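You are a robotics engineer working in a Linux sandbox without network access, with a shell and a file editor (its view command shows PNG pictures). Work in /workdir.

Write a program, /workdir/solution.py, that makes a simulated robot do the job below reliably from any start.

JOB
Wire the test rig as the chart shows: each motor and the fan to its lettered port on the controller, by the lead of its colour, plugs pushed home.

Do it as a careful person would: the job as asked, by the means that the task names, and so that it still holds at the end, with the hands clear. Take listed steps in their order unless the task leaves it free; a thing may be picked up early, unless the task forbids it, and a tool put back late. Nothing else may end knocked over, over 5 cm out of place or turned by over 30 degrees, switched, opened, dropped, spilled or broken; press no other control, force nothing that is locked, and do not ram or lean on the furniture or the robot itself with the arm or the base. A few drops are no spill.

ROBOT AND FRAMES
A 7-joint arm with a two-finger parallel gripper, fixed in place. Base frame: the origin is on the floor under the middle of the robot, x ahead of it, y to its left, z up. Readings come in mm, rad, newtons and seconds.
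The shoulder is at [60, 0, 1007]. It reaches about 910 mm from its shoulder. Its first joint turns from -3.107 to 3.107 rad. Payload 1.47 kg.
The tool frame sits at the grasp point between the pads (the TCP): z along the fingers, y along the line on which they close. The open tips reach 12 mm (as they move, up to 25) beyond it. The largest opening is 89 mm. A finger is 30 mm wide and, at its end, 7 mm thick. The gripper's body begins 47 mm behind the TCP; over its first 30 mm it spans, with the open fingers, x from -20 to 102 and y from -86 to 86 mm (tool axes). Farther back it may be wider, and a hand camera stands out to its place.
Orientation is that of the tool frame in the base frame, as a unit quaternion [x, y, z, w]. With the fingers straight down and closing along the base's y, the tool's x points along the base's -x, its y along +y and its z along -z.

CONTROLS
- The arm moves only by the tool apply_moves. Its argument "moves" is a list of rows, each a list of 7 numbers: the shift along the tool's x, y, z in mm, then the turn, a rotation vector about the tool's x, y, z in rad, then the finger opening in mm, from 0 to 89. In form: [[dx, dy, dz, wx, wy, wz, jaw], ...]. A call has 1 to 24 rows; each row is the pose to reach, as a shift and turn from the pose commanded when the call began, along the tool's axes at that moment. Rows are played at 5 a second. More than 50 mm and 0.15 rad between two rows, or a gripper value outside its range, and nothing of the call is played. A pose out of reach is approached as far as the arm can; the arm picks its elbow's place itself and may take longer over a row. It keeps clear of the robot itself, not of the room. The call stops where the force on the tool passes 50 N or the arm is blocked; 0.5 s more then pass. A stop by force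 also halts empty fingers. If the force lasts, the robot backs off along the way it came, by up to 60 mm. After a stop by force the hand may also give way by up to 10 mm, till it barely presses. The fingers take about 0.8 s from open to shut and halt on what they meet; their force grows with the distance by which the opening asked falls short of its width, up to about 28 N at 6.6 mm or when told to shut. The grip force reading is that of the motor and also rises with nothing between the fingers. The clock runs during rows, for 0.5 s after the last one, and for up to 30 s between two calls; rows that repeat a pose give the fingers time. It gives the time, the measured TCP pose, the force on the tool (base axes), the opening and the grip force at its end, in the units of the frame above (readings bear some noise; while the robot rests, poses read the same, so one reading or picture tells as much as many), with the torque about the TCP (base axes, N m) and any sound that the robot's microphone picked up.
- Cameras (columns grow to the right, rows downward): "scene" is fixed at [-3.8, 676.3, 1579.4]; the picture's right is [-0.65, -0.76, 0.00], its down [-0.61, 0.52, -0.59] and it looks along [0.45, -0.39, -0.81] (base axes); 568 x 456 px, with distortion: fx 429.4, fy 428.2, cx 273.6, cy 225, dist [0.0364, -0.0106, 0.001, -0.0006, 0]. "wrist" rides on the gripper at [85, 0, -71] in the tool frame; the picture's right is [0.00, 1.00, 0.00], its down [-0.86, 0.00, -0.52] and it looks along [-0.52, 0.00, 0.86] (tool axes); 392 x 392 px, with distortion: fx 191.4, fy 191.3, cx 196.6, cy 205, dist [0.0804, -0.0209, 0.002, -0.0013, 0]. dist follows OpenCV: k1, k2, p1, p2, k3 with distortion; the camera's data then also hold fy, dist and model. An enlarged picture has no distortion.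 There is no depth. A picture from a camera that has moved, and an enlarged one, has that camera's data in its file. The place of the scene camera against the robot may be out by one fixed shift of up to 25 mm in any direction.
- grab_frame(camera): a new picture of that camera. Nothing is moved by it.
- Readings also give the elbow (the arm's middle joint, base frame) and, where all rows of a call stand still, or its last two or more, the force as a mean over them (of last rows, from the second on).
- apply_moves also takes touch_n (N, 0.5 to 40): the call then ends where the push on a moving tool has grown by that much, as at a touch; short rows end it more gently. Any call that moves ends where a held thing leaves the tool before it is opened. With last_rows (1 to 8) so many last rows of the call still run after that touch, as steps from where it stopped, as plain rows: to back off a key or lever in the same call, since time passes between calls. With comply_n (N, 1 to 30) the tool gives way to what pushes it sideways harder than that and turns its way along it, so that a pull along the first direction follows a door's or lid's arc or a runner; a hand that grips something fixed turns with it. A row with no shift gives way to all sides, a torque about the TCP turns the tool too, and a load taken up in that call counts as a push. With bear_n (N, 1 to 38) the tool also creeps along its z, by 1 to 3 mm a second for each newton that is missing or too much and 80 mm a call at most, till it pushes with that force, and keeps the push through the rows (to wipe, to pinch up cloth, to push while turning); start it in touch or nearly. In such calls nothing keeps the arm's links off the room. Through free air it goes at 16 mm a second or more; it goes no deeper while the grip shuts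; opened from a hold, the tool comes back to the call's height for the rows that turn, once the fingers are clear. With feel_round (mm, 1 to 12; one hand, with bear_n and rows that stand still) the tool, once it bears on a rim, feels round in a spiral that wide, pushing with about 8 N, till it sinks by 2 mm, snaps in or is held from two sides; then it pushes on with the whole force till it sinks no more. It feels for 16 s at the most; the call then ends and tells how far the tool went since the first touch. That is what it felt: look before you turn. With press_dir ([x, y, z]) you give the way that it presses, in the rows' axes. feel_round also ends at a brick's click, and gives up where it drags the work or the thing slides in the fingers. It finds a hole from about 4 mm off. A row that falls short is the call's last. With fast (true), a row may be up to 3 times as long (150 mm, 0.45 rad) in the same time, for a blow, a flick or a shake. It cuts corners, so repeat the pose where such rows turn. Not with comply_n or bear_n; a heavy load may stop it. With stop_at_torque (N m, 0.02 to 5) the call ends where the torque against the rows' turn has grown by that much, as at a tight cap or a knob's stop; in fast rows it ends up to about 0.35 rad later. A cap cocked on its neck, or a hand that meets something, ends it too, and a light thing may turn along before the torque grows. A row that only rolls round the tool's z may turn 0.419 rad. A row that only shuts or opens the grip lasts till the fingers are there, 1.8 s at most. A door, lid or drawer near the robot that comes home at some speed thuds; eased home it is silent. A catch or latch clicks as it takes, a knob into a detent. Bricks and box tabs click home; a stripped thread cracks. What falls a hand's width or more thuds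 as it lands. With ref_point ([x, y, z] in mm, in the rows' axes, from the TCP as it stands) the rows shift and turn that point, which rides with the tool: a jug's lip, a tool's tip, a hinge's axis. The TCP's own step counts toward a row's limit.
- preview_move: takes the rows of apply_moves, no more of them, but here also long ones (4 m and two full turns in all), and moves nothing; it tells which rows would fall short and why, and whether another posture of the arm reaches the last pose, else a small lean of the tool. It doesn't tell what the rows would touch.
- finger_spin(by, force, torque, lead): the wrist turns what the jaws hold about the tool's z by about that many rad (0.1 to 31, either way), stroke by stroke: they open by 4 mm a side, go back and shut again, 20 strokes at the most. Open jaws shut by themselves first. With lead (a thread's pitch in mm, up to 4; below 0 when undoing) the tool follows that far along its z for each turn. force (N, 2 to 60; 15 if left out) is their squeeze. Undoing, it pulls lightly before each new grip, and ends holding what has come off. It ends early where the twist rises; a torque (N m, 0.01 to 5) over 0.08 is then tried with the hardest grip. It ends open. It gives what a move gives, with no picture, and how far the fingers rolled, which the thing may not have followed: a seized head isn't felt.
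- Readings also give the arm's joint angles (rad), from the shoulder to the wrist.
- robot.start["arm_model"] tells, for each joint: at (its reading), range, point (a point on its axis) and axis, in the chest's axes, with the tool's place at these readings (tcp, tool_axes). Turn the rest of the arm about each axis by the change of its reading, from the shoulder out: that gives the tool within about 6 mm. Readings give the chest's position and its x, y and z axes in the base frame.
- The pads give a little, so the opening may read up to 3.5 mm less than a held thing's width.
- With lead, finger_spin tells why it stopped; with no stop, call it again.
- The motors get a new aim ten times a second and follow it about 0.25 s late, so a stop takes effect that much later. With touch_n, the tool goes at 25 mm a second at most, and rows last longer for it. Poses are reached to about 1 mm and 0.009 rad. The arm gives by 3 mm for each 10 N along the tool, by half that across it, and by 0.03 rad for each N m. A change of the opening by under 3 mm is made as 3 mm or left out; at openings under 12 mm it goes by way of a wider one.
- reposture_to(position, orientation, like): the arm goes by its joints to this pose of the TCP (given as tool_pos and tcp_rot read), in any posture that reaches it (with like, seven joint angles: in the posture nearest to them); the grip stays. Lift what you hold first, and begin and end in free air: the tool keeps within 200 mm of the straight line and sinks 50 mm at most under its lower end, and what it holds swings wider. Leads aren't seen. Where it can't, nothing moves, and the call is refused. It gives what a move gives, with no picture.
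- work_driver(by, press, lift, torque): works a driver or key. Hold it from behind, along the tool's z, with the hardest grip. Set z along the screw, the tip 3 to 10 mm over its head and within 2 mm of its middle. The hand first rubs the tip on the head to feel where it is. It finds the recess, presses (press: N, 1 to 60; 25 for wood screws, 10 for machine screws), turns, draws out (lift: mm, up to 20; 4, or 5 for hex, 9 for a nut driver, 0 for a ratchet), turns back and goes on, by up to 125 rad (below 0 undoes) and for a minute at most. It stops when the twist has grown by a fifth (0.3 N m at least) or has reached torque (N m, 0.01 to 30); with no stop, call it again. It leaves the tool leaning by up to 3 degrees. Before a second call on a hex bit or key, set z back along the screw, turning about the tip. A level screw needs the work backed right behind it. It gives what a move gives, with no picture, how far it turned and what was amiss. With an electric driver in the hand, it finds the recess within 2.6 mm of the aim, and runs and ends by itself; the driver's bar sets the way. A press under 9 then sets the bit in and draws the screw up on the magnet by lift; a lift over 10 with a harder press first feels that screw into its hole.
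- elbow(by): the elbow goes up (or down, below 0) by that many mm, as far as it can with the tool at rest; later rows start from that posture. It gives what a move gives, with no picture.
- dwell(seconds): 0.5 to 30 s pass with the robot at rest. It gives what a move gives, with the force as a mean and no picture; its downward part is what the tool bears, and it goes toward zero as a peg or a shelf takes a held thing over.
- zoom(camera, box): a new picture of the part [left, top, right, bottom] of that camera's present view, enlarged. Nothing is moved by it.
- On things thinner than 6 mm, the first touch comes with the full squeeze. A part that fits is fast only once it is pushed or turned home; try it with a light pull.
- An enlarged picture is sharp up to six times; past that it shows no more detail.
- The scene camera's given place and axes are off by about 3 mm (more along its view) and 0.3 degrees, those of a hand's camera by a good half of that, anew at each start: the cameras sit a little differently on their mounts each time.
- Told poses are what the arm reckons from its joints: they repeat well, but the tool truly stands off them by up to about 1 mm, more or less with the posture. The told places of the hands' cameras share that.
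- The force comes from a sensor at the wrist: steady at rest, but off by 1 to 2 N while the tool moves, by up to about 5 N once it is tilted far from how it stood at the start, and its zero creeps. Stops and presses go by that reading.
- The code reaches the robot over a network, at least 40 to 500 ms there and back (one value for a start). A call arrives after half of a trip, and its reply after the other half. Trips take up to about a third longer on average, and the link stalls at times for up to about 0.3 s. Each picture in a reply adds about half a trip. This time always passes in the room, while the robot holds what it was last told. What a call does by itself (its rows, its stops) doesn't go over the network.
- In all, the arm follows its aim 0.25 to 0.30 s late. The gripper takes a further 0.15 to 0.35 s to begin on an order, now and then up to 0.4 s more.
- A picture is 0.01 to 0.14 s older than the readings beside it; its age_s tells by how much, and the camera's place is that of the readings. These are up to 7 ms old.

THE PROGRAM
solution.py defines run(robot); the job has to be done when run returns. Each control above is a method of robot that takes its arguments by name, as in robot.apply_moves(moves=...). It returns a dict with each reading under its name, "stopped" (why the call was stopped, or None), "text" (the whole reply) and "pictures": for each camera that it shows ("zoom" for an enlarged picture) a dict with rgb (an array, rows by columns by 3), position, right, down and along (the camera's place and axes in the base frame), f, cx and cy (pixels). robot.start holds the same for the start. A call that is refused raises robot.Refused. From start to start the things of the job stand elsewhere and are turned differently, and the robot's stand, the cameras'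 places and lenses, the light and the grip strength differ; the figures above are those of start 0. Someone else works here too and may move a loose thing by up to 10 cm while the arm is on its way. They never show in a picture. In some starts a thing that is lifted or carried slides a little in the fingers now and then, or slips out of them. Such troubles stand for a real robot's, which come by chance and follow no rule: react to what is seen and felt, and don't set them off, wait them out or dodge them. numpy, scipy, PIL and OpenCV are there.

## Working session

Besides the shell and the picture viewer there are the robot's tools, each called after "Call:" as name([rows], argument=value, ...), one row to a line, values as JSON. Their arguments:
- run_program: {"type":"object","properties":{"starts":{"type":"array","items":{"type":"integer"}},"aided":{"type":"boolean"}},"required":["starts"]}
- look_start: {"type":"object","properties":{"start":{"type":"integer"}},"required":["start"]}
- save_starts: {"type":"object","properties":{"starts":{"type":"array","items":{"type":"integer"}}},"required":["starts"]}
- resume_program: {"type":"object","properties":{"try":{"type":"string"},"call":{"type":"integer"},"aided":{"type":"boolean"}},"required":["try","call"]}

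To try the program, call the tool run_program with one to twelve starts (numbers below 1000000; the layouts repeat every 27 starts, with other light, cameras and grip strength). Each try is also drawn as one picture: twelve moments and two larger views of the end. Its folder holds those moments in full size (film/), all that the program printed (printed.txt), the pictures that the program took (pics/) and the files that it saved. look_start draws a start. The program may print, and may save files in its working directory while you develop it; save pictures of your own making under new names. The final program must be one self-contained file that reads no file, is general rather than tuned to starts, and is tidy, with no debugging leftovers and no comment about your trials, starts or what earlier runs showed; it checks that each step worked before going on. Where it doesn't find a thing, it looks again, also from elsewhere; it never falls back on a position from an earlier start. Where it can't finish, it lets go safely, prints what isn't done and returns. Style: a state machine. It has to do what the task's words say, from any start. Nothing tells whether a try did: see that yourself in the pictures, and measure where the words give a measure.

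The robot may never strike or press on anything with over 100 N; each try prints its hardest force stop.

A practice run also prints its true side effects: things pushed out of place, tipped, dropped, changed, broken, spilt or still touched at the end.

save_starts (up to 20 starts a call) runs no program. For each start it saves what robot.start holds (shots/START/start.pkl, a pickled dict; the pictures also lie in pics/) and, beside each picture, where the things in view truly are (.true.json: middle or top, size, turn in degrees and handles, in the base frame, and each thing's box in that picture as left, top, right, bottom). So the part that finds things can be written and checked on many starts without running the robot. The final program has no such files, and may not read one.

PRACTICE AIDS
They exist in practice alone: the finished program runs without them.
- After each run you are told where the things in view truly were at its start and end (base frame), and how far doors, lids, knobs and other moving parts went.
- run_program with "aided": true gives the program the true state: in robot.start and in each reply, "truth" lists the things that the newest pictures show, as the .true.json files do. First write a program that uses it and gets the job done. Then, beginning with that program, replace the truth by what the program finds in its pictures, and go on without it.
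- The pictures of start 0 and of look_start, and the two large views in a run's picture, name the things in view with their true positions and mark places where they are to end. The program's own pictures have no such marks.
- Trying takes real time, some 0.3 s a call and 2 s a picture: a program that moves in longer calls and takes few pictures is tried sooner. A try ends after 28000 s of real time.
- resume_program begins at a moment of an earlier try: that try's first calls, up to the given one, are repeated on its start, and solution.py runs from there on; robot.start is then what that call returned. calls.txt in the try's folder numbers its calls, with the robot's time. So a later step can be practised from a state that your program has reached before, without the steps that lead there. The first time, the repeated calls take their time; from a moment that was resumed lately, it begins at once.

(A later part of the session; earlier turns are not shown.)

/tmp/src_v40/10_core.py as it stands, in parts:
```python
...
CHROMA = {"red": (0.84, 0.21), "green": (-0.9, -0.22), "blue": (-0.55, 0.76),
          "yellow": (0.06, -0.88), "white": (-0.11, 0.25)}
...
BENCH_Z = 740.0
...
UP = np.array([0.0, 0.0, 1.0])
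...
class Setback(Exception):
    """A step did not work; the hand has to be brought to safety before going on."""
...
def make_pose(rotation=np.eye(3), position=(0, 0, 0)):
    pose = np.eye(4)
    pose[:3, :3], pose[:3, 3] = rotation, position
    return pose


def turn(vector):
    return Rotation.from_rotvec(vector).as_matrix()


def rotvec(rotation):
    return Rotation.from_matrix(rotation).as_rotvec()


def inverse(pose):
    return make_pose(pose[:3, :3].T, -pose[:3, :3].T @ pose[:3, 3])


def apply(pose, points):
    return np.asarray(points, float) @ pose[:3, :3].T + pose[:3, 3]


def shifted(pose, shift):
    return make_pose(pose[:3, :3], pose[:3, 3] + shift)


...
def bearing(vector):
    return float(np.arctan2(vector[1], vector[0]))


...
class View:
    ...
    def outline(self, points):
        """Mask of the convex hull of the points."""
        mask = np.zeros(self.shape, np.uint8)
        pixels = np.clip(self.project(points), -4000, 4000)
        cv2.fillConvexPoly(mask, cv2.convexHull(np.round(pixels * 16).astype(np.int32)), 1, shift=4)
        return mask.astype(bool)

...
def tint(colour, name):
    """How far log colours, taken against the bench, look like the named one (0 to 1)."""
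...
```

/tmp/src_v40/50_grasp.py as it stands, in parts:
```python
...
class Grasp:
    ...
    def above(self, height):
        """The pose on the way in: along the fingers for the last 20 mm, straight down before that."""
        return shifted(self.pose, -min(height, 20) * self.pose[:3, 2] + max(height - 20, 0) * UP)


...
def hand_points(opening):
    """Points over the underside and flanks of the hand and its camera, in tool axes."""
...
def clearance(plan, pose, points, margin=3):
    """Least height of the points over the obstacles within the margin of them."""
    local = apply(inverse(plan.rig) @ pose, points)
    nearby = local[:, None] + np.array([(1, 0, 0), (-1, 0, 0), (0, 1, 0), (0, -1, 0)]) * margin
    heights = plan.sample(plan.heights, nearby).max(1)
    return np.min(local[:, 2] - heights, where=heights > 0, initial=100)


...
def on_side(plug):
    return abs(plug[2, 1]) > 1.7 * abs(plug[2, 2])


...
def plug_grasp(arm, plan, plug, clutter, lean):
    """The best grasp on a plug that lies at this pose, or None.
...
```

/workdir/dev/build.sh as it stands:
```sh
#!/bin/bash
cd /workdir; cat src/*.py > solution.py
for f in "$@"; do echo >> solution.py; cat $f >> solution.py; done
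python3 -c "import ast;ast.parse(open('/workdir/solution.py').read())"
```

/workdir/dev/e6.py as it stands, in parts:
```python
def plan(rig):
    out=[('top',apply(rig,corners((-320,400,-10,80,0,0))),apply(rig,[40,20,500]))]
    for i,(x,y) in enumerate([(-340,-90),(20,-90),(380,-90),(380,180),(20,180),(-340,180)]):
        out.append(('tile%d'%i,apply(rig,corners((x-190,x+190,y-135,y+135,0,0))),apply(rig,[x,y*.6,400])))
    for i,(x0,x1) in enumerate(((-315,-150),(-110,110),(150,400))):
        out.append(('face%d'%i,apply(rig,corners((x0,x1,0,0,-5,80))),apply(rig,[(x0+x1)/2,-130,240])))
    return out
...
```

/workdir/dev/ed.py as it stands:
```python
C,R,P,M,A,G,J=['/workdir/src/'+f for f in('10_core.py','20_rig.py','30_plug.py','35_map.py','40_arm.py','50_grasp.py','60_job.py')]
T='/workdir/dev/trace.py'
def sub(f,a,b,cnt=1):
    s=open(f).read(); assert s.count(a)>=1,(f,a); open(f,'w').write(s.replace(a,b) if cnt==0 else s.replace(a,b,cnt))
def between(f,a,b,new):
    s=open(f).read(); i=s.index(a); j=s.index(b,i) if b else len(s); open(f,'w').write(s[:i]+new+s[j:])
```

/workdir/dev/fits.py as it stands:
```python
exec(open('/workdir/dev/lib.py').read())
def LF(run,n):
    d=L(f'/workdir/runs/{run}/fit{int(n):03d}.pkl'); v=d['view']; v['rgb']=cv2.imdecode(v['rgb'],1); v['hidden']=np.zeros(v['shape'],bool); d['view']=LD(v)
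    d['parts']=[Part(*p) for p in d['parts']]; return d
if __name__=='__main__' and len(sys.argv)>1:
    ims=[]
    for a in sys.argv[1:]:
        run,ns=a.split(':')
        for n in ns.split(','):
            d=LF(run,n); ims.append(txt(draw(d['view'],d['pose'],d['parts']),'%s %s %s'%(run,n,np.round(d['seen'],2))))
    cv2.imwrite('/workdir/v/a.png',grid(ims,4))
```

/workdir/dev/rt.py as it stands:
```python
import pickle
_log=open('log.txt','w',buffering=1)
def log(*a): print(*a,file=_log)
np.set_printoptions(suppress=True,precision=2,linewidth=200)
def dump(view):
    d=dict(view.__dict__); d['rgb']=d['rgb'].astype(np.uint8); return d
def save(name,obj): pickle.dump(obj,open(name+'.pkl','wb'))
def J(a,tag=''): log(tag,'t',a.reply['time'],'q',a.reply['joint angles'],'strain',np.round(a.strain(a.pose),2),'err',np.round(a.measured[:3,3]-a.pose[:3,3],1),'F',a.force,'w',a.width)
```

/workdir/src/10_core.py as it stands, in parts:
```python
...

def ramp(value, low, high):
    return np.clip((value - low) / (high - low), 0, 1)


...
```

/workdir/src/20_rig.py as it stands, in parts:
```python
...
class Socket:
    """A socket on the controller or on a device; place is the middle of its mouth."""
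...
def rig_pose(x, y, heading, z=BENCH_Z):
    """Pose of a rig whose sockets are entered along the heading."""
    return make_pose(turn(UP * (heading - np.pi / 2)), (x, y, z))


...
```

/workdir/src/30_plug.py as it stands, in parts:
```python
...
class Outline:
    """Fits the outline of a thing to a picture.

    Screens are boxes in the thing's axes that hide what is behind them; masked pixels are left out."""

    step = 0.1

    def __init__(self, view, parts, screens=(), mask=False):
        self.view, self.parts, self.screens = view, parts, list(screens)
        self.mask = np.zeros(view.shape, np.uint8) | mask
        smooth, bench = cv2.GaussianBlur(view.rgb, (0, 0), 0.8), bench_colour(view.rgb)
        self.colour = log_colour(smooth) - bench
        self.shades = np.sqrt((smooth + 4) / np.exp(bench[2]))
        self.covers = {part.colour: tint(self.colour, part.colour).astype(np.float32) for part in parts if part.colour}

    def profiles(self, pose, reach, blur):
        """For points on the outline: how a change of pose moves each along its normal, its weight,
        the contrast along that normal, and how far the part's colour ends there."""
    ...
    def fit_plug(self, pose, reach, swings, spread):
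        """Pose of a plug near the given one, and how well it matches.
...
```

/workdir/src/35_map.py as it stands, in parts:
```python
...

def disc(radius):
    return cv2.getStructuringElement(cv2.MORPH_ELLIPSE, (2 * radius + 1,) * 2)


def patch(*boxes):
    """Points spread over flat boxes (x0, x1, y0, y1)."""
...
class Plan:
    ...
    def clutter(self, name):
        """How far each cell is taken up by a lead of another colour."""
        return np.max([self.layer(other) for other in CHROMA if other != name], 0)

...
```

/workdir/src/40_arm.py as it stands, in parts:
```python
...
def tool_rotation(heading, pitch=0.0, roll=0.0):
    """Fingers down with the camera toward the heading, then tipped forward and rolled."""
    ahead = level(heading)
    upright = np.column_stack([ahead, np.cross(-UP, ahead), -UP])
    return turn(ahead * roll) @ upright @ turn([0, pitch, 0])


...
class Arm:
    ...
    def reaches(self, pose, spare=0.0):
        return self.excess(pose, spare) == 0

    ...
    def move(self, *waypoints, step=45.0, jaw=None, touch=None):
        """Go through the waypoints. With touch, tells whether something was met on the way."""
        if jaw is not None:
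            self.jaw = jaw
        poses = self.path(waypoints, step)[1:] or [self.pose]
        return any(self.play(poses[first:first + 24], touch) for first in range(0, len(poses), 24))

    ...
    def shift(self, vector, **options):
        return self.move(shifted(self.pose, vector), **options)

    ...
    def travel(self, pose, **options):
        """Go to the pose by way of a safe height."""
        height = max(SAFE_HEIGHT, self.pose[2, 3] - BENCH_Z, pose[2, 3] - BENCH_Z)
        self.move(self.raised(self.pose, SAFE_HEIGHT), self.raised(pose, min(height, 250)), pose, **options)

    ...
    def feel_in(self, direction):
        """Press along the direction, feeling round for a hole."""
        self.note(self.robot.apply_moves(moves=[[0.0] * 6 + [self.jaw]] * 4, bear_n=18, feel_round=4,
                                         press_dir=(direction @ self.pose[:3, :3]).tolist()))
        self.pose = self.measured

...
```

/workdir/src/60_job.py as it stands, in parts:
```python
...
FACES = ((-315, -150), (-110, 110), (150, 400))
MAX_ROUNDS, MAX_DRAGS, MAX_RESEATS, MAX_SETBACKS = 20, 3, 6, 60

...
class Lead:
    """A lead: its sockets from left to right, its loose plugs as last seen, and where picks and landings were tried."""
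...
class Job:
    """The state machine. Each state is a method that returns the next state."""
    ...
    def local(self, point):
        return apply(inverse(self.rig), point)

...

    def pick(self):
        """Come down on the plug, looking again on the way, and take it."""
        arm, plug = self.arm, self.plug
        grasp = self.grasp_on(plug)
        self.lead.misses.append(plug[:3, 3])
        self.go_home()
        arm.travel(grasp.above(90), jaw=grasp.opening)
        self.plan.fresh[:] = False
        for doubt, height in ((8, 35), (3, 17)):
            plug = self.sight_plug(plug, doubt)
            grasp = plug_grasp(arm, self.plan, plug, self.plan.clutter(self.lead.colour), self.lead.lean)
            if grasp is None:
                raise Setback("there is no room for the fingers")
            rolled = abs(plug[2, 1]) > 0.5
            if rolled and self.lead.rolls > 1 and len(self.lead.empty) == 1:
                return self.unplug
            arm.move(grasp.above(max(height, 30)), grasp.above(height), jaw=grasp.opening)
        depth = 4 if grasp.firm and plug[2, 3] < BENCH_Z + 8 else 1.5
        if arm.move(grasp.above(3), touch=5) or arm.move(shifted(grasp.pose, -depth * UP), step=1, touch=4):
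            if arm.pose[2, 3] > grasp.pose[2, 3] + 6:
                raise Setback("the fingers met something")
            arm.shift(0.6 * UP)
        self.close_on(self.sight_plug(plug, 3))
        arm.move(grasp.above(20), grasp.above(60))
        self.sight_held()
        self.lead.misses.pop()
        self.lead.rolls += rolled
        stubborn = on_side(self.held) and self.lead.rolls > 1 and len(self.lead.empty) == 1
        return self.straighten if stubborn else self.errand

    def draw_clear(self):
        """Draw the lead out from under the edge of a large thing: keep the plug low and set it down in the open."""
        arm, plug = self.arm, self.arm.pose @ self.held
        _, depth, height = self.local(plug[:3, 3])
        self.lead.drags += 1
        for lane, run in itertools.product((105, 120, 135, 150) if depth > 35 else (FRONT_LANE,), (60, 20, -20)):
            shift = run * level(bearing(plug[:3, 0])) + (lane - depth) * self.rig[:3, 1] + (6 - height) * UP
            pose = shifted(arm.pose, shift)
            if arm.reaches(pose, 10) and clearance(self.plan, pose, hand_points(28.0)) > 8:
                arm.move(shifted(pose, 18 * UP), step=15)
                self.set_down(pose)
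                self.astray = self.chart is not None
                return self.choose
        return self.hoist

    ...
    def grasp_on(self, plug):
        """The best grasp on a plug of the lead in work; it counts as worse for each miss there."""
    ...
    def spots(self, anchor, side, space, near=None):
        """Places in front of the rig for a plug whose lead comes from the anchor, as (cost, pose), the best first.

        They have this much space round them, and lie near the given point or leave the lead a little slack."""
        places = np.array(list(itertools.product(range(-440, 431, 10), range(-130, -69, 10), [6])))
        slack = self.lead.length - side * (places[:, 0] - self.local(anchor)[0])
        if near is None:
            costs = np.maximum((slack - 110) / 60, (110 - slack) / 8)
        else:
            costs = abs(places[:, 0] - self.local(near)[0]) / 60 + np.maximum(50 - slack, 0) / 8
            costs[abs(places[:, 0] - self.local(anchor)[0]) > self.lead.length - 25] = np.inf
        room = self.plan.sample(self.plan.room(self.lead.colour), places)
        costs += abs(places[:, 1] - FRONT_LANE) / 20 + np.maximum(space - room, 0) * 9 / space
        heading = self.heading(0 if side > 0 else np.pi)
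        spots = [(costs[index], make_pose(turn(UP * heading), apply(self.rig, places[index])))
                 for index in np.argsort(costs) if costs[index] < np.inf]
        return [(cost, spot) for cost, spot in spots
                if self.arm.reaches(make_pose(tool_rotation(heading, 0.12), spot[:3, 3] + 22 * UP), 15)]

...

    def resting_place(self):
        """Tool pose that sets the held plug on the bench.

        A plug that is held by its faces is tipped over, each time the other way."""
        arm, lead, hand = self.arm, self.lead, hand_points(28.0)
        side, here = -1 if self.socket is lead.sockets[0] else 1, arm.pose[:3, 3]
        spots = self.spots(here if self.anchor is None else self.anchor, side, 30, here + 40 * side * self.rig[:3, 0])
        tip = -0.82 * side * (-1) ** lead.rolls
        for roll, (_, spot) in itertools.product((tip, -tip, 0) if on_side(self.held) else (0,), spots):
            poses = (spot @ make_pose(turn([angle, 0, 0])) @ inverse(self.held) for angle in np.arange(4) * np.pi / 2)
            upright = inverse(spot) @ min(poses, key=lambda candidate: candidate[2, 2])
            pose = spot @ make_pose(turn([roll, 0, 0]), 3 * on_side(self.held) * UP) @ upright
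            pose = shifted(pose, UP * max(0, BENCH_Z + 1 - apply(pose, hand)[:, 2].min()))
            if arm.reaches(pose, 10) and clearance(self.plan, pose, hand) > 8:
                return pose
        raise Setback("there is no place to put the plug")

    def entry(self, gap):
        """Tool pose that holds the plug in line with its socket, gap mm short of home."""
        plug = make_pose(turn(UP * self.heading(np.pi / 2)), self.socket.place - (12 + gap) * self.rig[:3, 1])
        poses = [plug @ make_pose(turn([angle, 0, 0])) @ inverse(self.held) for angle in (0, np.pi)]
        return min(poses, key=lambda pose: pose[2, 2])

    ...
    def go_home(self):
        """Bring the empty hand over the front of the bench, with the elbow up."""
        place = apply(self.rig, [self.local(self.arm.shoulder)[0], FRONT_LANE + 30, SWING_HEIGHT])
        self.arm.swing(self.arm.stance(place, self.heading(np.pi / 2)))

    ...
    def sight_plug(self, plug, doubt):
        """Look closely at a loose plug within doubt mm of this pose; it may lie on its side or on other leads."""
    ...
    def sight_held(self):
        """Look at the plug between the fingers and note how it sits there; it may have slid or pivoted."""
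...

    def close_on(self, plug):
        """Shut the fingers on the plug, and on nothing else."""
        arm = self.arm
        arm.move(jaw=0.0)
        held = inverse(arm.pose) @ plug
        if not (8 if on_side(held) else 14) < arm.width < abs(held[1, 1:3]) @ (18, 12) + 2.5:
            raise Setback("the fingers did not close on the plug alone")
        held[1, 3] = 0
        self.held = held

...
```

View /workdir/v/a.png

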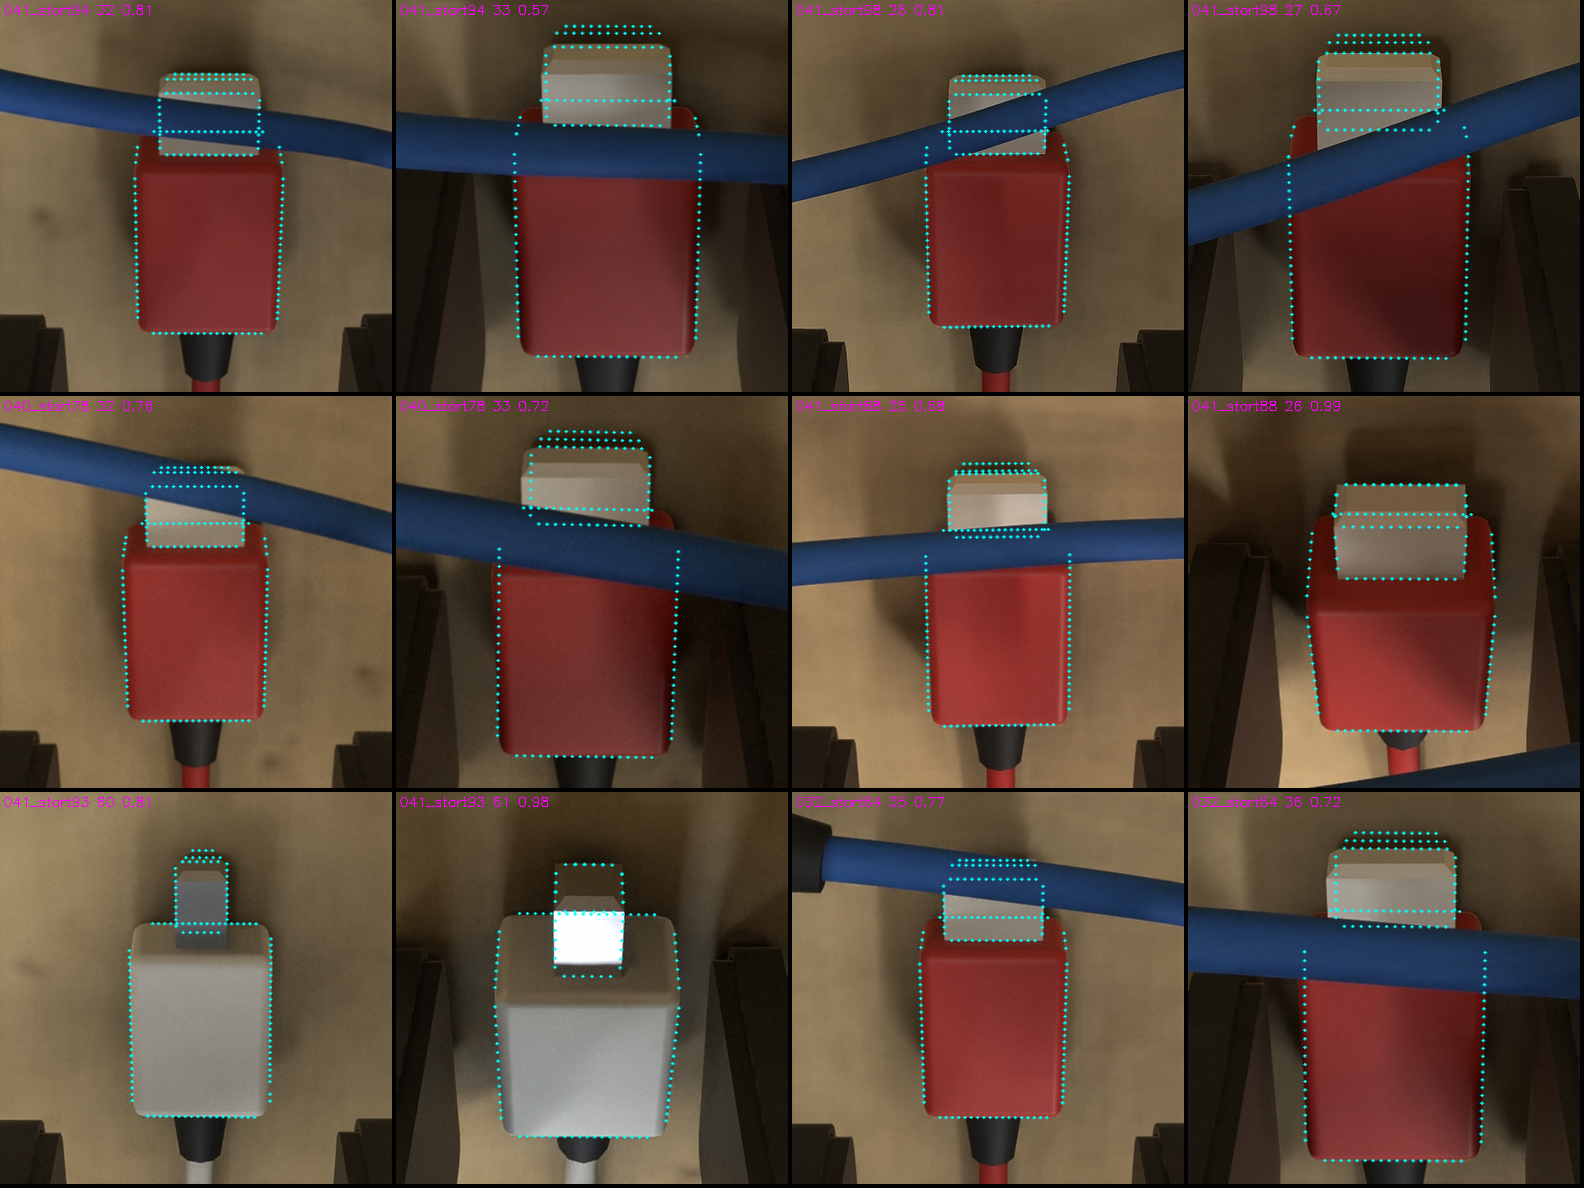

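```bash
cd /workdir && nproc && cat dev/lib.py && cat > dev/t_mask.py <<'E'
import sys,glob,re,multiprocessing as mp
_argv=sys.argv; sys.argv=sys.argv[:1]
exec(open('/workdir/dev/fits.py').read().split("if __name__")[0])
def job(a):
    run,n,kind,line=a
    d=LF(run,n); v=d['view']; mask=np.unpackbits(d['mask'])[:v.shape[0]*v.shape[1]].reshape(v.shape)>0
    res=[]
    for use in (0,1):
        o=Outline(v,d['parts'],d['screens'],mask)
        if use:
            others=[name for name in CHROMA if name not in ('white',d['parts'][0].colour)]
            cr=np.any([tint(o.colour,name)>0.9 for name in others],0).astype(np.uint8)
            cr=cv2.dilate(cv2.morphologyEx(cr,cv2.MORPH_OPEN,disc(3)),disc(5))
            body=v.outline(apply(d['pose'],np.vstack([p.vertices*1.2 for p in d['parts']])))
            if not (body&(cr>0)).any(): return None
            o.mask|=cr
        p,m=o.fit_plug(d['guess'],*d['args'])
        res.append((round(m,2),round(np.degrees(np.arcsin(p[2,0]))),round(np.degrees(np.arctan2(p[2,1],p[2,2]))),p))
    return run,n,kind,d['parts'][0].colour,res[0][:3],res[1][:3],np.round((inverse(res[0][3])@res[1][3])[:3,3],1),round((body&(cr>0)).sum()/body.sum(),2)
jobs=[]
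for f in sorted(sum((glob.glob(f'/workdir/runs/{p}*/log.txt') for p in _argv[1:]),[])):
    for l in open(f):
        w=l.split()
        if w and w[0].startswith('fit'): jobs.append((f.split('/')[3],int(w[0][3:]),w[1],l))
cv2.setNumThreads(1)
with mp.Pool() as pool: out=[r for r in pool.map(job,jobs,chunksize=8) if r]
print(len(jobs),len(out))
pickle.dump(out,open('/tmp/mask.pkl','wb'))
for r in out:
    if abs(r[4][0]-r[5][0])>0.07 or abs(r[4][1]-r[5][1])>4 or abs(r[6]).max()>1: print(*r)
E
time OMP_NUM_THREADS=1 OPENBLAS_NUM_THREADS=1 python3 dev/t_mask.py 040 041 | cut -c1-150
```

```text
2
import glob,sys,pickle,json,time,os
for _f in sorted(glob.glob('/workdir/src/*.py')): exec(compile(open(_f).read(),_f,'exec'))
sys.path.insert(0,'/workdir/dev')
def hs(ims):
    h=max(i.shape[0] for i in ims); return np.hstack([np.pad(i,((0,h-i.shape[0]),(0,4),(0,0))) for i in ims])
def vs(ims):
    w=max(i.shape[1] for i in ims); return np.vstack([np.pad(i,((0,4),(0,w-i.shape[1]),(0,0))) for i in ims])
def grid(ims,n): return vs([hs(ims[i:i+n]) for i in range(0,len(ims),n)])
def bgr(rgb): return np.ascontiguousarray(np.clip(rgb,0,255).astype(np.uint8)[...,::-1])
def LV(p):
    c=json.load(open(p[:-4]+'.json')); c['rgb']=cv2.imread(p)[...,::-1].copy(); return View(c)
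def L(p): return pickle.load(open(p,'rb'))
def LD(d):
    v=View.__new__(View); v.__dict__.update(d); v.rgb=v.rgb.astype(np.float32); return v
def txt(im,s,p=(3,14),c=(255,0,255)): cv2.putText(im,str(s),p,0,.45,c,1); return im
def draw(v,pose,parts,scale=1):
    im=cv2.resize(bgr(v.rgb),None,fx=scale,fy=scale,interpolation=cv2.INTER_CUBIC)
    for p in parts:
        pts=p.contour(apply(inverse(pose),v.origin))[:,:3]
        for q in (v.project(apply(pose,pts))+.5)*scale-.5: cv2.circle(im,tuple(np.round(q*16).astype(int).tolist()),16,(255,255,0),-1,cv2.LINE_AA,4)
    return im
np.set_printoptions(suppress=True,precision=2,linewidth=200)
2056 174
040_start75 32 look red (np.float64(0.81), 4, 0) (np.float64(0.95), 0, 0) [ 0.2 -0.   0. ] 0.15
040_start75 33 look red (np.float64(0.87), 0, 0) (np.float64(0.96), 0, 0) [-0.2 -0.  -0.2] 0.17
040_start78 32 look red (np.float64(0.76), -1, 0) (np.float64(0.93), -1, 0) [-0.2 -0.  -0.3] 0.16
040_start78 33 look red (np.float64(0.72), -18, 1) (np.float64(0.94), 0, 0) [0.4 0.1 2.3] 0.19
040_start79 30 look red (np.float64(0.75), 4, 0) (np.float64(0.92), 0, 0) [-0.   0.  -0.1] 0.14
040_start79 31 look red (np.float64(0.8), 0, 0) (np.float64(0.95), 0, 1) [-0.2  0.  -0.4] 0.13
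040_start79 32 look red (np.float64(0.78), 1, 0) (np.float64(0.98), 1, 0) [ 0. -0. -0.] 0.15
040_start79 61 look white (np.float64(0.85), -13, 0) (np.float64(0.96), -13, 0) [-0.   0.  -0.1] 0.13
040_start79 62 look white (np.float64(0.82), -17, 0) (np.float64(0.95), -18, 0) [-0.3  0.2 -0.4] 0.17
040_start82 34 look red (np.float64(0.81), -1, 0) (np.float64(0.95), -1, 0) [-0.2 -0.  -0.3] 0.16
040_start82 35 look red (np.float64(0.75), 0, 0) (np.float64(0.92), 0, 0) [-0.  -0.  -0.1] 0.19
040_start83 31 look red (np.float64(0.89), 2, 0) (np.float64(0.98), 0, 1) [ 0.2 -0.1  1.7] 0.08
040_start83 32 look red (np.float64(0.89), 3, 0) (np.float64(0.94), 1, -1) [0.2 0.1 1.6] 0.06
040_start84 31 look red (np.float64(0.83), -1, 0) (np.float64(0.9), 0, 0) [ 0.1 -0.   0.2] 0.15
040_start84 32 look red (np.float64(0.83), 0, -2) (np.float64(0.96), 0, 0) [-0.1  0.2 -0.1] 0.16
040_start84 33 look red (np.float64(0.71), -2, -1) (np.float64(0.94), 0, -1) [0.  0.  0.3] 0.19
041_start131 41 held red (np.float64(0.92), -11, 10) (np.float64(0.85), -11, 10) [-0.1  0.2 -0.1] 0.14
041_start85 66 look white (np.float64(0.8), -13, 0) (np.float64(0.97), -13, 0) [-0.   0.  -0.3] 0.14
041_start86 50 look yellow (np.float64(0.77), -25, -2) (np.float64(0.96), -13, -2) [0.7 0.  0.4] 0.14
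041_start88 24 look red (np.float64(0.76), -1, 2) (np.float64(0.93), 0, 1) [ 0.1 -0.1  0.1] 0.16
041_start88 25 look red (np.float64(0.68), -18, 2) (np.float64(0.96), 0, 0) [-0.3 -0.1 -0.5] 0.17
041_start89 45 look yellow (np.float64(0.83), -15, 4) (np.float64(0.96), -14, 0) [ 0.  -0.3 -0.1] 0.15
041_start91 32 look red (np.float64(0.79), -2, 0) (np.float64(0.93), 0, 0) [ 0.2 -0.   0.3] 0.16
041_start92 47 look yellow (np.float64(0.83), -18, 0) (np.float64(0.93), -18, 0) [-0.  0. -0.] 0.16
041_start92 48 look yellow (np.float64(0.81), -19, 0) (np.float64(0.78), -24, 0) [ 0.3 -0.  -0.1] 0.2
041_start92 66 held white (np.float64(0.57), -28, 28) (np.float64(0.81), -24, 26) [ 0.3 -0.1  0.7] 0.05
041_start94 32 look red (np.float64(0.81), -5, 0) (np.float64(0.92), -5, -1) [ 0. -0.  0.] 0.15
041_start94 33 look red (np.float64(0.57), -17, 0) (np.float64(0.95), -4, 0) [-0.2 -0.   0.7] 0.17
041_start94 34 look red (np.float64(0.83), -3, 0) (np.float64(0.96), -4, 0) [-0.3 -0.1 -0.8] 0.14
041_start94 35 look red (np.float64(0.83), -5, 0) (np.float64(0.94), -5, -1) [ 0. -0.  0.] 0.15
041_start94 36 look red (np.float64(0.69), -18, 0) (np.float64(0.96), -4, 0) [-0.2  0.   0.8] 0.17
041_start98 25 look red (np.float64(0.8), 0, -1) (np.float64(0.92), 0, 0) [-0.1  0.  -0.1] 0.15
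041_start98 26 look red (np.float64(0.81), 0, 2) (np.float64(0.97), 0, 1) [-0.1 -0.1 -0.1] 0.16
041_start98 27 look red (np.float64(0.67), -14, -1) (np.float64(0.97), 0, 0) [-0.4  0.1  0.4] 0.18
real	2m44.177s
user	5m15.462s
sys	0m9.114s
```

```bash
cd /workdir && cat > /tmp/e42.py <<'E'
exec(open('/workdir/dev/ed.py').read())
# --- other leads are masked
sub(P,'''    Screens are boxes in the thing's axes that hide what is behind them; masked pixels are left out."""''',
'''    Screens are boxes in the thing's axes that hide what is behind them. Masked pixels are left out,
    and so are those of a lead of another bright colour, which may cross in front."""''')
sub(P,'''        self.mask = np.zeros(view.shape, np.uint8) | mask
''','')
sub(P,'''for part in parts if part.colour}
''','''for part in parts if part.colour}
        foreign = np.any([tint(self.colour, name) > 0.9 for name in CHROMA if name not in ("white", *self.covers)], 0)
        self.mask = cv2.dilate(cv2.morphologyEx(foreign.astype(np.uint8), cv2.MORPH_OPEN, disc(3)), disc(5)) | mask
''')
sub(M,'''def disc(radius):
    return cv2.getStructuringElement(cv2.MORPH_ELLIPSE, (2 * radius + 1,) * 2)


''','')
sub(C,'''def ramp(value, low, high):''','''def disc(radius):
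    return cv2.getStructuringElement(cv2.MORPH_ELLIPSE, (2 * radius + 1,) * 2)


def ramp(value, low, high):''')
# --- pick
between(J,'    def pick(self):','    def draw_clear(self):','''    def pick(self):
        """Come down on the plug, looking again on the way, and take it; start afresh if it lies otherwise than seen."""
        arm, lead = self.arm, self.lead
        grasp = self.grasp_on(self.plug)
        lead.misses.append(self.plug[:3, 3])
        self.go_home()
        arm.travel(grasp.above(90), jaw=grasp.opening)
        self.plan.fresh[:] = False
        plug = self.sight_plug(self.plug, 8)
        rolled = abs(plug[2, 1]) > 0.5
        if rolled and lead.rolls > 3 and len(lead.empty) == 1:
            return self.unplug
        self.hover(plug, 35)
        plug = self.sight_plug(plug, 3)
        for last in (False, True):
            grasp = self.hover(plug, 17)
            self.descend(grasp, 4 if grasp.firm and plug[2, 3] < BENCH_Z + 8 else 1.5)
            expected, plug = plug, self.sight_plug(plug, 3)
            if last or abs(plug - expected)[2, :3].max() < 0.19:
                break
            arm.move(grasp.above(20))
        self.close_on(plug)
        arm.move(grasp.above(20), grasp.above(60))
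        self.sight_held()
        lead.misses.pop()
        lead.rolls += rolled
        stubborn = on_side(self.held) and lead.rolls > 2 and len(lead.empty) == 1
        return self.straighten if stubborn else self.errand

''')
sub(J,'''    def close_on(self, plug):''','''    def hover(self, plug, height):
        """Bring the open fingers this high over the best grasp on the plug, and give that grasp."""
        grasp = plug_grasp(self.arm, self.plan, plug, self.plan.clutter(self.lead.colour), self.lead.lean)
        if grasp is None:
            raise Setback("there is no room for the fingers")
        self.arm.move(grasp.above(max(height, 30)), grasp.above(height), jaw=grasp.opening)
        return grasp

    def descend(self, grasp, depth):
        """Lower the fingers round a plug until they touch the bench, or to this depth under the grasp."""
        arm = self.arm
        if arm.move(grasp.above(3), touch=5) or arm.move(shifted(grasp.pose, -depth * UP), step=1, touch=4):
            if arm.pose[2, 3] > grasp.pose[2, 3] + 6:
                raise Setback("the fingers met something")
            arm.shift(0.6 * UP)

    def close_on(self, plug):''')
# --- put down
between(J,'    def resting_place(self):','    def entry(self, gap):','''    def resting_place(self):
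        """Tool pose that sets the held plug on the bench close by, with its nose away from the lead.

        A plug that is held by its faces is tipped over, each time the other way where there is room for that."""
        arm, lead, hand = self.arm, self.lead, hand_points(28.0)
        side, here = -1 if self.socket is lead.sockets[0] else 1, arm.pose[:3, 3]
        spots = self.spots(here if self.anchor is None else self.anchor, side, 30, here + 40 * side * self.rig[:3, 0])
        tip = -0.82 * side * (-1) ** lead.rolls
        tips = ((0, tip), (10, -tip), (20, 0)) if on_side(self.held) else ((0, 0),)
        options = [(cost + handicap + 3 * abs(swing), spot @ make_pose(turn(swing * UP)), roll)
                   for cost, spot in spots for handicap, roll in tips for swing in (0, -0.5, 0.5, -0.8, 0.8, -1.1, 1.1)]
        flips = [make_pose(turn([angle, 0, 0])) @ inverse(self.held) for angle in np.arange(4) * np.pi / 2]
        upright = min(flips, key=lambda flip: flip[2, 2])
        for _, spot, roll in sorted(options, key=lambda option: option[0]):
            pose = spot @ make_pose(turn([roll, 0, 0]), 3 * on_side(self.held) * UP) @ upright
            pose = shifted(pose, UP * max(0, BENCH_Z + 1 - apply(pose, hand)[:, 2].min()))
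            stages = (pose, shifted(pose, -30 * pose[:3, 2]), make_pose(tool_rotation(bearing(spot[:3, 0])), pose[:3, 3]))
            if all(arm.reaches(stage, 10) for stage in stages) and clearance(self.plan, pose, hand) > 8:
                return pose
        raise Setback("there is no place to put the plug")

''')
sub(J,'''            costs = abs(places[:, 0] - self.local(near)[0]) / 60 + np.maximum(50 - slack, 0) / 8
            costs[abs(places[:, 0] - self.local(anchor)[0]) > self.lead.length - 25] = np.inf
''','''            costs = abs(places[:, 0] - self.local(near)[0]) / 60 + np.maximum(50 - slack, 0) / 8
            costs += np.maximum(100 - span, 0) / 8
            costs[abs(span) > self.lead.length - 25] = np.inf
''')
sub(J,'''        slack = self.lead.length - side * (places[:, 0] - self.local(anchor)[0])
''','''        span = side * (places[:, 0] - self.local(anchor)[0])
        slack = self.lead.length - span
''')
sub(J,'MAX_RESEATS, MAX_SETBACKS = 20, 3, 6, 60','MAX_RESEATS, MAX_SETBACKS = 30, 3, 6, 60')
E
python3 /tmp/e42.py; cat dev/x_boot.py dev/x_kink.py dev/x_push.py; grep -n '114[0-9]\.' runs/041_start88/calls.txt | cut -c1-140; grep -n ' 7[45][0-9]\.' runs/041_start99/calls.txt | cut -c1-120
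```

```text
def boot(robot,origin,heading,filled,lens):
    """A job for a resumed moment."""
    robot.start={**robot.start,**robot.grab_frame(camera='wrist')}
    j=Job(robot); j.arm.lens_error=np.array(lens); j.arm.jaw=26.0
    j.rig=rig_pose(*origin,np.radians(heading))
    xs={'red':(-275,40),'green':(-190,-80),'blue':(80,190),'yellow':(-40,275),'white':(0,365)}
    S=[Socket(apply(j.rig,[x,0,40]),c=='white',abs(x)<100,c,x in filled,x in filled) for c in xs for x in xs[c]]
    S.sort(key=lambda s:j.local(s.place)[0])
    j.leads=[Lead(c,[s for s in S if s.colour==c]) for c in CHROMA]
    j.plan=Plan(j.rig,S); j.survey()
    return j
def run(robot):
    j=boot(robot,(272.5,-392.5),-45,(-190,-80,190),[-1.29,.39,.73]); arm=j.arm
    for l in j.leads:
        if l.colour!='blue': l.rounds=99
    state=j.choose
    while state:
        try: state=state()
        except Setback:
            j.setbacks+=1; state=j.let_go if state in (j.recover,j.put_down) else j.recover
class Done(BaseException): pass
_plain=Job.push
def _trial(self,offset):
    arm,into=self.arm,self.rig[:3,1]
    def nose(p): return self.rig[:3,:3].T@apply(p@self.held,[21,0,0])
    for method in ('plain','feel','comply'):
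        for r,u in ((0,0),(1,0),(-1,0),(0,1),(0,-1),(1.7,0),(-1.7,0),(0,1.7),(0,-1.7),(2,2),(-2,-2)):
            if method!='plain' and abs(r)+abs(u)==1: continue
            off=self.rig[:3,:3]@[r,0,u]
            arm.move(self.entry(37),step=6); self.sight_held()
            tgt=shifted(self.entry(12),off)
            arm.move(tgt,step=15)
            e1=nose(arm.measured)-nose(tgt)
            arm.pose=arm.measured; arm.move(tgt)
            e2=nose(arm.measured)-nose(tgt); idle=arm.force; t0=arm.reply['time']; arm.pose=arm.measured
            p=[]
            if method=='feel':
                arm.note(self.robot.apply_moves(moves=[[0,0,0,0,0,0,0]]*10,bear_n=24,feel_round=3.5,press_dir=(arm.pose[:3,:3].T@into).tolist()))
                arm.pose=arm.measured
                p=[l[:230] for l in arm.reply['text'].split('\n') if not any(l.startswith(k) for k in ('time','tool_pos','tcp_rot','ft_force','moment','gripper','joint','elbow','chest'))]
            else:
                for gap in (0,-2.5,-5,-7.5):
                    if method=='plain': arm.move(shifted(self.entry(gap),off),step=3)
                    else:
                        d=arm.pose[:3,:3].T@into*(12 if gap==0 else 2.5); n=4 if gap==0 else 1
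                        arm.note(self.robot.apply_moves(moves=[[*(d*(i+1)/n).tolist(),0,0,0,0] for i in range(n)],comply_n=1.5)); arm.pose=arm.measured
                    f=(arm.force-idle)@self.rig[:3,:3]
                    p.append((*np.round(f).astype(int).tolist(),round(float((self.entry(0)-arm.measured)[:3,3]@into),1)))
                    if 'snap' in arm.reply['text'] or -f[1]>24: break
            log('TRIAL',method,(r,u),'e1',np.round(e1,1),'e2',np.round(e2,1),'SNAP' if 'snap' in arm.reply['text'] else 'no','end',np.round(nose(arm.measured)-nose(self.entry(0)),1),'t %.1f'%(arm.reply['time']-t0),p)
            arm.pose=arm.measured
            arm.shift(-14*into,step=3)
    raise Done()
Job.push=_trial
_run=run
def run(robot):
    try: _run(robot)
    except Done: pass
713:713 1140.8 s apply_moves
714:714 1141.9 s apply_moves
715:715 1142.8 s apply_moves
716:716 1143.6 s apply_moves
717:717 1144.5 s apply_moves
718:718 1145.4 s apply_moves
719:719 1147.3 s reposture_to
720:720 1149.0 s apply_moves
721:721 1149.8 s apply_moves
390:390 741.6 s apply_moves
391:391 742.7 s apply_moves
392:392 743.1 s zoom
393:393 745.3 s apply_moves
394:394 746.7 s apply_moves
395:395 747.1 s zoom
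396:396 752.4 s apply_moves
397:397 752.7 s zoom
398:398 755.4 s apply_moves
399:399 756.9 s apply_moves
400:400 758.0 s apply_moves
401:401 759.2 s apply_moves
```

```bash
cd /workdir && grep lens runs/041_start99/log.txt; cat > dev/x_wedge.py <<'E'
import pickle
def run(robot):
    robot.start={**robot.start,**robot.grab_frame(camera='wrist')}
    j=Job(robot); arm=j.arm; arm.jaw=0.0
    d=pickle.load(open('/workdir/runs/041_start99/fit060.pkl','rb'))
    j.rig=rig_pose(620,-135,0.0)
    j.held=inverse(d['tool'])@d['pose']; arm.pose=d['tool']
    j.socket=Socket(d['pose'][:3,3]+j.rig[:3,:3]@[0.5,52.1,-30.4],False,False,'yellow')
    j.lead=Lead('yellow',[j.socket]*2)
    axes,into=j.rig[:3,:3],j.rig[:3,1]
    def st(tag):
        e=j.entry(0); m=arm.measured
        nose=(apply(m@j.held,[21,0,0])-apply(e@j.held,[21,0,0]))@axes
        log(tag,'t',arm.reply['time'],'tcp',np.round((m-e)[:3,3]@axes,1),'nose',np.round(nose,1),'rot',np.round(np.degrees(rotvec(m[:3,:3]@e[:3,:3].T)@axes),1),'F',np.round((arm.force-idle)@axes,1),'M',np.round(np.array(arm.reply['moment'])@axes,2),'SNAP'*('snap' in arm.reply['text']),(arm.reply['stopped'] or '')[:160])
    for off in OFFS:
        log('--- off',off); off=axes@[off[0],0,off[1]]
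        arm.move(shifted(j.entry(13),off),step=15); idle=arm.force; st('pre')
        arm.shift(9*into,step=3); st('in')
        felt=False
        for k in range(12):
            if 'snap' in arm.reply['text']: break
            short=(j.entry(0)-arm.measured)[:3,3]@into; load=(arm.force-idle)@axes
            blocked=short>7.6 or (short>5.8 and load[1]<-12)
            if (blocked and felt) or load[1]<-24: break
            if blocked: arm.feel_in(into); felt=True; st('feel')
            else: arm.shift(2.5*into+axes@np.clip(load*(0.2,0,0.2),-1,1)); st('step')
        short=(j.entry(0)-arm.measured)[:3,3]@into
        arm.move(shifted(arm.measured,(short-20)*into),step=4); st('back')
OFFS=[(0,.5),(-1,.5),(1,.5),(-1,1.5),(-2,.5)]
E
dev/build.sh dev/rt.py dev/x_wedge.py
```

```text
   lens [-2.21  0.49 -0.04] 0.57
```

Call:
resume_program(try="041_start99", call=397)

```text
start 99: the program ran to its end; ended at 822 s after 41 calls; force stops 0; side effects: wi yellow lead b is still touched; picture: runs/042_start99/film.png
truly, at the start (base frame, mm): red lead middle [544.0, -95.0, 742.0]; red plug middle [546.0, 162.0, 746.0], turned 0.0 degrees; red plug middle [542.0, -351.0, 746.0], turned 180.0 degrees; green lead middle [480.0, 99.0, 743.0]; green plug middle [490.0, 278.0, 746.0], turned -3.0 degrees; green plug middle [469.0, -80.0, 746.0], turned 177.0 degrees; blue lead middle [501.0, -323.0, 743.0]; blue plug middle [499.0, -144.0, 746.0], turned 1.0 degrees; blue plug middle [503.0, -502.0, 746.0], turned -179.0 degrees; yellow lead middle [754.0, -211.0, 743.0]; yellow plug middle [725.0, 43.0, 746.0], turned 7.0 degrees; yellow plug middle [783.0, -466.0, 746.0], turned -173.0 degrees; white lead middle [797.0, -97.0, 742.0]; white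 plug middle [768.0, 184.0, 746.0], turned 6.0 degrees; white plug middle [825.0, -377.0, 746.0], turned -174.0 degrees
truly, at the end (base frame, mm): red lead middle [503.0, -10.0, 754.0]; red plug middle [608.0, -175.0, 780.0], turned -91.0 degrees; red plug middle [608.0, 140.0, 780.0], turned -90.0 degrees; green lead middle [528.0, 28.0, 765.0]; green plug middle [608.0, 56.0, 780.0], turned -91.0 degrees; green plug middle [608.0, -54.0, 780.0], turned -91.0 degrees; blue lead middle [515.0, -274.0, 763.0]; blue plug middle [608.0, -214.0, 780.0], turned -91.0 degrees; blue plug middle [608.0, -325.0, 781.0], turned -89.0 degrees; yellow lead middle [495.0, -260.0, 762.0]; yellow plug middle [605.0, -95.0, 780.0], turned -89.0 degrees; yellow plug middle [587.0, -410.0, 781.0], turned -90.0 degrees; white lead middle [797.0, -97.0, 742.0]; white plug middle [768.0, 184.0, 746.0], turned 6.0 degrees; white plug middle [825.0, -377.0, 746.0], turned -174.0 degrees
```

```bash
cd /workdir && cat runs/042_start99/log.txt | sed 's/  */ /g' | cut -c1-260
```

```text
--- off (0, 0.5)
pre t 755.9 tcp [ 0.7 -13.5 -0.8] nose [ 0.7 -13.6 -0.8] rot [-0.1 0.2 -0.1] F [0. 0. 0.] M [-0.08 0.09 0.02] 
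in t 757.3 tcp [ 1.1 -7.5 0.2] nose [ 1.2 -7.7 0.1] rot [-0.3 0.1 -0.1] F [-1.3 -4.5 1.9] M [-0.1 0.07 0.03] 
step t 758.5 tcp [ 1.2 -7.4 0.3] nose [ 1.2 -7.6 0. ] rot [-0.6 0.2 -0.1] F [-3.3 -9.3 3.5] M [-0.14 0.12 0.07] 
step t 759.6 tcp [ 0.9 -6.7 0.4] nose [ 0.9 -7.1 -0.1] rot [-0.9 0.4 -0.2] F [ -4. -13.4 3.9] M [-0.23 0.17 0.07] 
feel t 766.5 tcp [ 0.7 -2.1 1.9] nose [ 0.6 -3.7 -0.1] rot [-3.8 0.2 0.2] F [ 0.1 -1.4 0.2] M [-0.07 0.07 0. ] stopped in row 4: it sank and bears again, or is held from two sides; the commanded pose is now the measured one
step t 767.6 tcp [ 0.8 -2.1 2. ] nose [ 0.7 -3.8 -0.1] rot [-4. 0.2 0.2] F [-1.3 -5.1 1.7] M [-0.11 0.1 0.05] 
step t 768.7 tcp [ 0.9 -1.9 2.1] nose [ 0.6 -3.7 -0.2] rot [-4.4 0.4 0.3] F [ -4.7 -11.3 4.4] M [-0.19 0.12 0.13] 
step t 769.8 tcp [ 0.8 -1.8 2.2] nose [ 0.6 -3.8 -0.2] rot [-4.7 0.4 0.2] F [ -3.6 -14.2 3.9] M [-0.28 0.14 0.14] 
step t 770.9 tcp [ 0.9 -1.6 2.3] nose [ 0.7 -3.7 -0.3] rot [-5.1 0.5 0.1] F [ -4.9 -18.3 4.9] M [-0.37 0.15 0.16] 
step t 772.0 tcp [ 0.7 -1.2 2.4] nose [ 0.5 -3.5 -0.4] rot [-5.4 0.5 0.1] F [ -5.7 -22.9 5.6] M [-0.46 0.17 0.17] 
step t 773.1 tcp [ 0.7 -1. 2.5] nose [ 0.5 -3.4 -0.4] rot [-5.7 0.5 -0. ] F [ -5. -25. 5.1] M [-0.51 0.16 0.17] 
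back t 775.9 tcp [ 1.1 -19.6 1.9] nose [ 0.8 -22.1 -1.1] rot [-5.9 0.6 0.1] F [ 0.1 0.2 -0.1] M [-0.1 0.1 0.01] 
--- off (-1, 0.5)
pre t 777.0 tcp [ -1.5 -12.9 0.9] nose [ -1.6 -12.8 1.1] rot [ 0.2 -0.1 0.2] F [0. 0. 0.] M [-0.05 0.03 0.03] 
in t 778.5 tcp [ 0.2 -6.4 0.2] nose [ 0.2 -6.5 0.1] rot [-0.2 0.1 -0. ] F [ 0.1 -4.9 1.4] M [-0.12 0.08 0.03] 
step t 779.6 tcp [ 0.6 -5.2 0.3] nose [ 0.6 -5.4 0.2] rot [-0.3 0.2 -0.1] F [-0.9 -7.4 2.4] M [-0.16 0.11 0.05] 
step t 780.7 tcp [ 0.7 -4.5 0.5] nose [ 0.7 -4.7 0.2] rot [-0.6 0.2 -0.1] F [-1.6 -9.9 2.4] M [-0.23 0.13 0.06] 
step t 781.8 tcp [ 0.6 -3.7 0.6] nose [ 0.6 -4. 0.2] rot [-0.8 0.2 -0.1] F [ -2.9 -13.6 3.7] M [-0.26 0.13 0.09] 
step t 782.9 tcp [ 0.7 -3.1 0.7] nose [ 0.8 -3.5 0.2] rot [-1. 0.2 -0.2] F [ -2.1 -15.7 2.7] M [-0.32 0.14 0.08] 
step t 784.0 tcp [0.4 0.5 0.6] nose [0.5 0.2 0.2] rot [-0.8 0.2 -0.2] F [ -0.7 -11.9 1.2] M [-0.24 0.1 0.03] SNAP 
back t 786.5 tcp [ 0.6 -19.3 0.7] nose [ 0.6 -19.7 0.2] rot [-0.9 0.2 -0. ] F [ 0.2 0.4 -0.3] M [-0.11 0.07 0.02] 
--- off (1, 0.5)
pre t 787.7 tcp [ 0.7 -13.1 0.3] nose [ 0.7 -13.2 0.2] rot [-0.2 0.1 -0. ] F [0. 0. 0.] M [-0.09 0.05 0.02] 
in t 789.2 tcp [ 1.6 -7.7 0.4] nose [ 1.6 -8. 0.1] rot [-0.7 0.2 -0.1] F [-3. -9.4 3.6] M [-0.17 0.15 0.07] 
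feel t 798.5 tcp [0.1 1.3 1.2] nose [ 0.5 0.2 -0.2] rot [-2.8 -0.2 -0.5] F [ 0.2 -1.5 -0.3] M [-0.1 0.11 0.03] SNAP stopped in row 4: it sank and bears again, or is held from two sides; the commanded pose is now the measured one
back t 800.6 tcp [ 0. -19.8 1.2] nose [ 0.4 -20.9 -0.2] rot [-2.8 -0.2 -0.5] F [0.2 0.1 0.1] M [-0.1 0.08 0.02] 
--- off (-1, 1.5)
pre t 801.7 tcp [ -1.2 -12.2 1.7] nose [ -1.2 -12.3 1.7] rot [-0.1 0.1 -0. ] F [0. 0. 0.] M [-0.08 0.08 0.02] 
in t 803.2 tcp [-0.1 -6.7 0.8] nose [-0. -6.9 0.6] rot [-0.5 0.1 -0.1] F [-0. -4. 1.1] M [-0.18 0.12 0.04] 
step t 804.3 tcp [ 0.5 -5.7 0.9] nose [ 0.5 -6. 0.6] rot [-0.7 0.1 -0. ] F [-1.2 -7.4 1.8] M [-0.23 0.11 0.05] 
step t 805.5 tcp [ 0.5 -4.4 1. ] nose [ 0.5 -4.7 0.6] rot [-0.8 0.2 -0. ] F [-1.8 -9.7 2.8] M [-0.26 0.12 0.06] 
step t 806.5 tcp [ 0.6 -3.7 1.1] nose [ 0.6 -4.2 0.5] rot [-1.2 0.2 -0.1] F [ -2.3 -12.5 2.4] M [-0.32 0.13 0.08] 
step t 807.6 tcp [ 0.7 -2.7 0.9] nose [ 0.7 -3.2 0.3] rot [-1.3 0.2 -0.1] F [ -3.6 -16.1 3.7] M [-0.35 0.16 0.1 ] 
step t 808.7 tcp [0.5 0.8 0.6] nose [0.6 0.4 0.1] rot [-1. 0.2 -0.2] F [ -0.6 -10.9 0.6] M [-0.28 0.1 0.02] SNAP 
back t 811.2 tcp [ 0.9 -20.4 0.6] nose [ 1. -20.8 0.1] rot [-1. 0.2 -0.2] F [0. 0. 0.7] M [-0.07 0.09 0.01] 
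--- off (-2, 0.5)
pre t 812.3 tcp [ -1.9 -13. -0.5] nose [ -2. -13. -0.4] rot [0.1 0. 0.2] F [0. 0. 0.] M [-0.08 0.12 0.02] 
in t 813.8 tcp [ 0.2 -6.8 0.4] nose [ 0.3 -6.9 0.3] rot [-0.2 -0.1 -0. ] F [-0.4 -5.8 2.3] M [-0.14 0.11 0.04] 
step t 814.9 tcp [ 0.3 -5.7 1. ] nose [ 0.4 -5.9 0.8] rot [-0.4 -0.1 -0. ] F [-1. -7.4 2.5] M [-0.19 0.08 0.04] 
step t 816.0 tcp [ 0.6 -4.3 0.7] nose [ 0.7 -4.5 0.4] rot [-0.6 0.1 -0.1] F [-1.5 -9.3 2.2] M [-0.27 0.06 0.05] 
step t 817.1 tcp [ 0.6 -3.7 0.7] nose [ 0.7 -4. 0.4] rot [-0.7 0.1 -0.1] F [ -2. -12. 3.1] M [-0.3 0.1 0.06] 
step t 818.1 tcp [ 0.7 -2.8 1. ] nose [ 0.7 -3.2 0.5] rot [-1. 0.2 -0. ] F [ -3.4 -15.9 4.1] M [-0.34 0.12 0.09] 
step t 819.2 tcp [0.4 0.9 0.7] nose [0.6 0.6 0.3] rot [-0.8 -0.1 -0.2] F [ -0.2 -11.4 0.6] M [-0.25 0.07 0.01] SNAP 
back t 821.8 tcp [ 0.2 -19.9 0.9] nose [ 0.4 -20.2 0.6] rot [-0.7 -0.3 -0.1] F [-0.2 0. 0. ] M [-0.08 0.1 0.02] 
```

```bash
cd /workdir && python3 - <<'E'
s=open('dev/x_wedge.py').read()
s=s.replace("""felt=True; st('feel')""","""felt=True; st('feel')
            if blocked and 'snap' not in arm.reply['text']:
                nose=apply(j.held,[19,0,0]); e=j.entry(0)
                arm.move(shifted(e,apply(arm.measured,nose)-apply(e,nose))); st('level')
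            elif blocked: pass""").replace("OFFS=[(0,.5),(-1,.5),(1,.5),(-1,1.5),(-2,.5)]","OFFS=[(0,.5),(1,-1),(2,.5),(1.5,2),(0,-2),(-2.5,-2),(1,0),(0.5,-1),(2,-1.5),(0,2.5)]")
open('dev/x_wedge.py','w').write(s)
E
dev/build.sh dev/rt.py dev/x_wedge.py
```

```text
(no output)
```

Call:
resume_program(try="041_start99", call=397)

```text
start 99: the program ran to its end; ended at 884 s after 63 calls; force stops 0; side effects: wi yellow lead b is still touched; picture: runs/043_start99/film.png
truly, at the start (base frame, mm): red lead middle [544.0, -95.0, 742.0]; red plug middle [546.0, 162.0, 746.0], turned 0.0 degrees; red plug middle [542.0, -351.0, 746.0], turned 180.0 degrees; green lead middle [480.0, 99.0, 743.0]; green plug middle [490.0, 278.0, 746.0], turned -3.0 degrees; green plug middle [469.0, -80.0, 746.0], turned 177.0 degrees; blue lead middle [501.0, -323.0, 743.0]; blue plug middle [499.0, -144.0, 746.0], turned 1.0 degrees; blue plug middle [503.0, -502.0, 746.0], turned -179.0 degrees; yellow lead middle [754.0, -211.0, 743.0]; yellow plug middle [725.0, 43.0, 746.0], turned 7.0 degrees; yellow plug middle [783.0, -466.0, 746.0], turned -173.0 degrees; white lead middle [797.0, -97.0, 742.0]; white plug middle [768.0, 184.0, 746.0], turned 6.0 degrees; white plug middle [825.0, -377.0, 746.0], turned -174.0 degrees
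truly, at the end (base frame, mm): red lead middle [503.0, -10.0, 754.0]; red plug middle [608.0, -175.0, 780.0], turned -91.0 degrees; red plug middle [608.0, 140.0, 780.0], turned -90.0 degrees; green lead middle [528.0, 28.0, 765.0]; green plug middle [608.0, 56.0, 780.0], turned -91.0 degrees; green plug middle [608.0, -54.0, 780.0], turned -91.0 degrees; blue lead middle [515.0, -274.0, 763.0]; blue plug middle [608.0, -214.0, 780.0], turned -91.0 degrees; blue plug middle [608.0, -325.0, 781.0], turned -89.0 degrees; yellow lead middle [494.0, -260.0, 761.0]; yellow plug middle [605.0, -95.0, 780.0], turned -89.0 degrees; yellow plug middle [587.0, -410.0, 780.0], turned -90.0 degrees; white lead middle [797.0, -97.0, 742.0]; white plug middle [768.0, 184.0, 746.0], turned 6.0 degrees; white plug middle [825.0, -377.0, 746.0], turned -174.0 degrees
```

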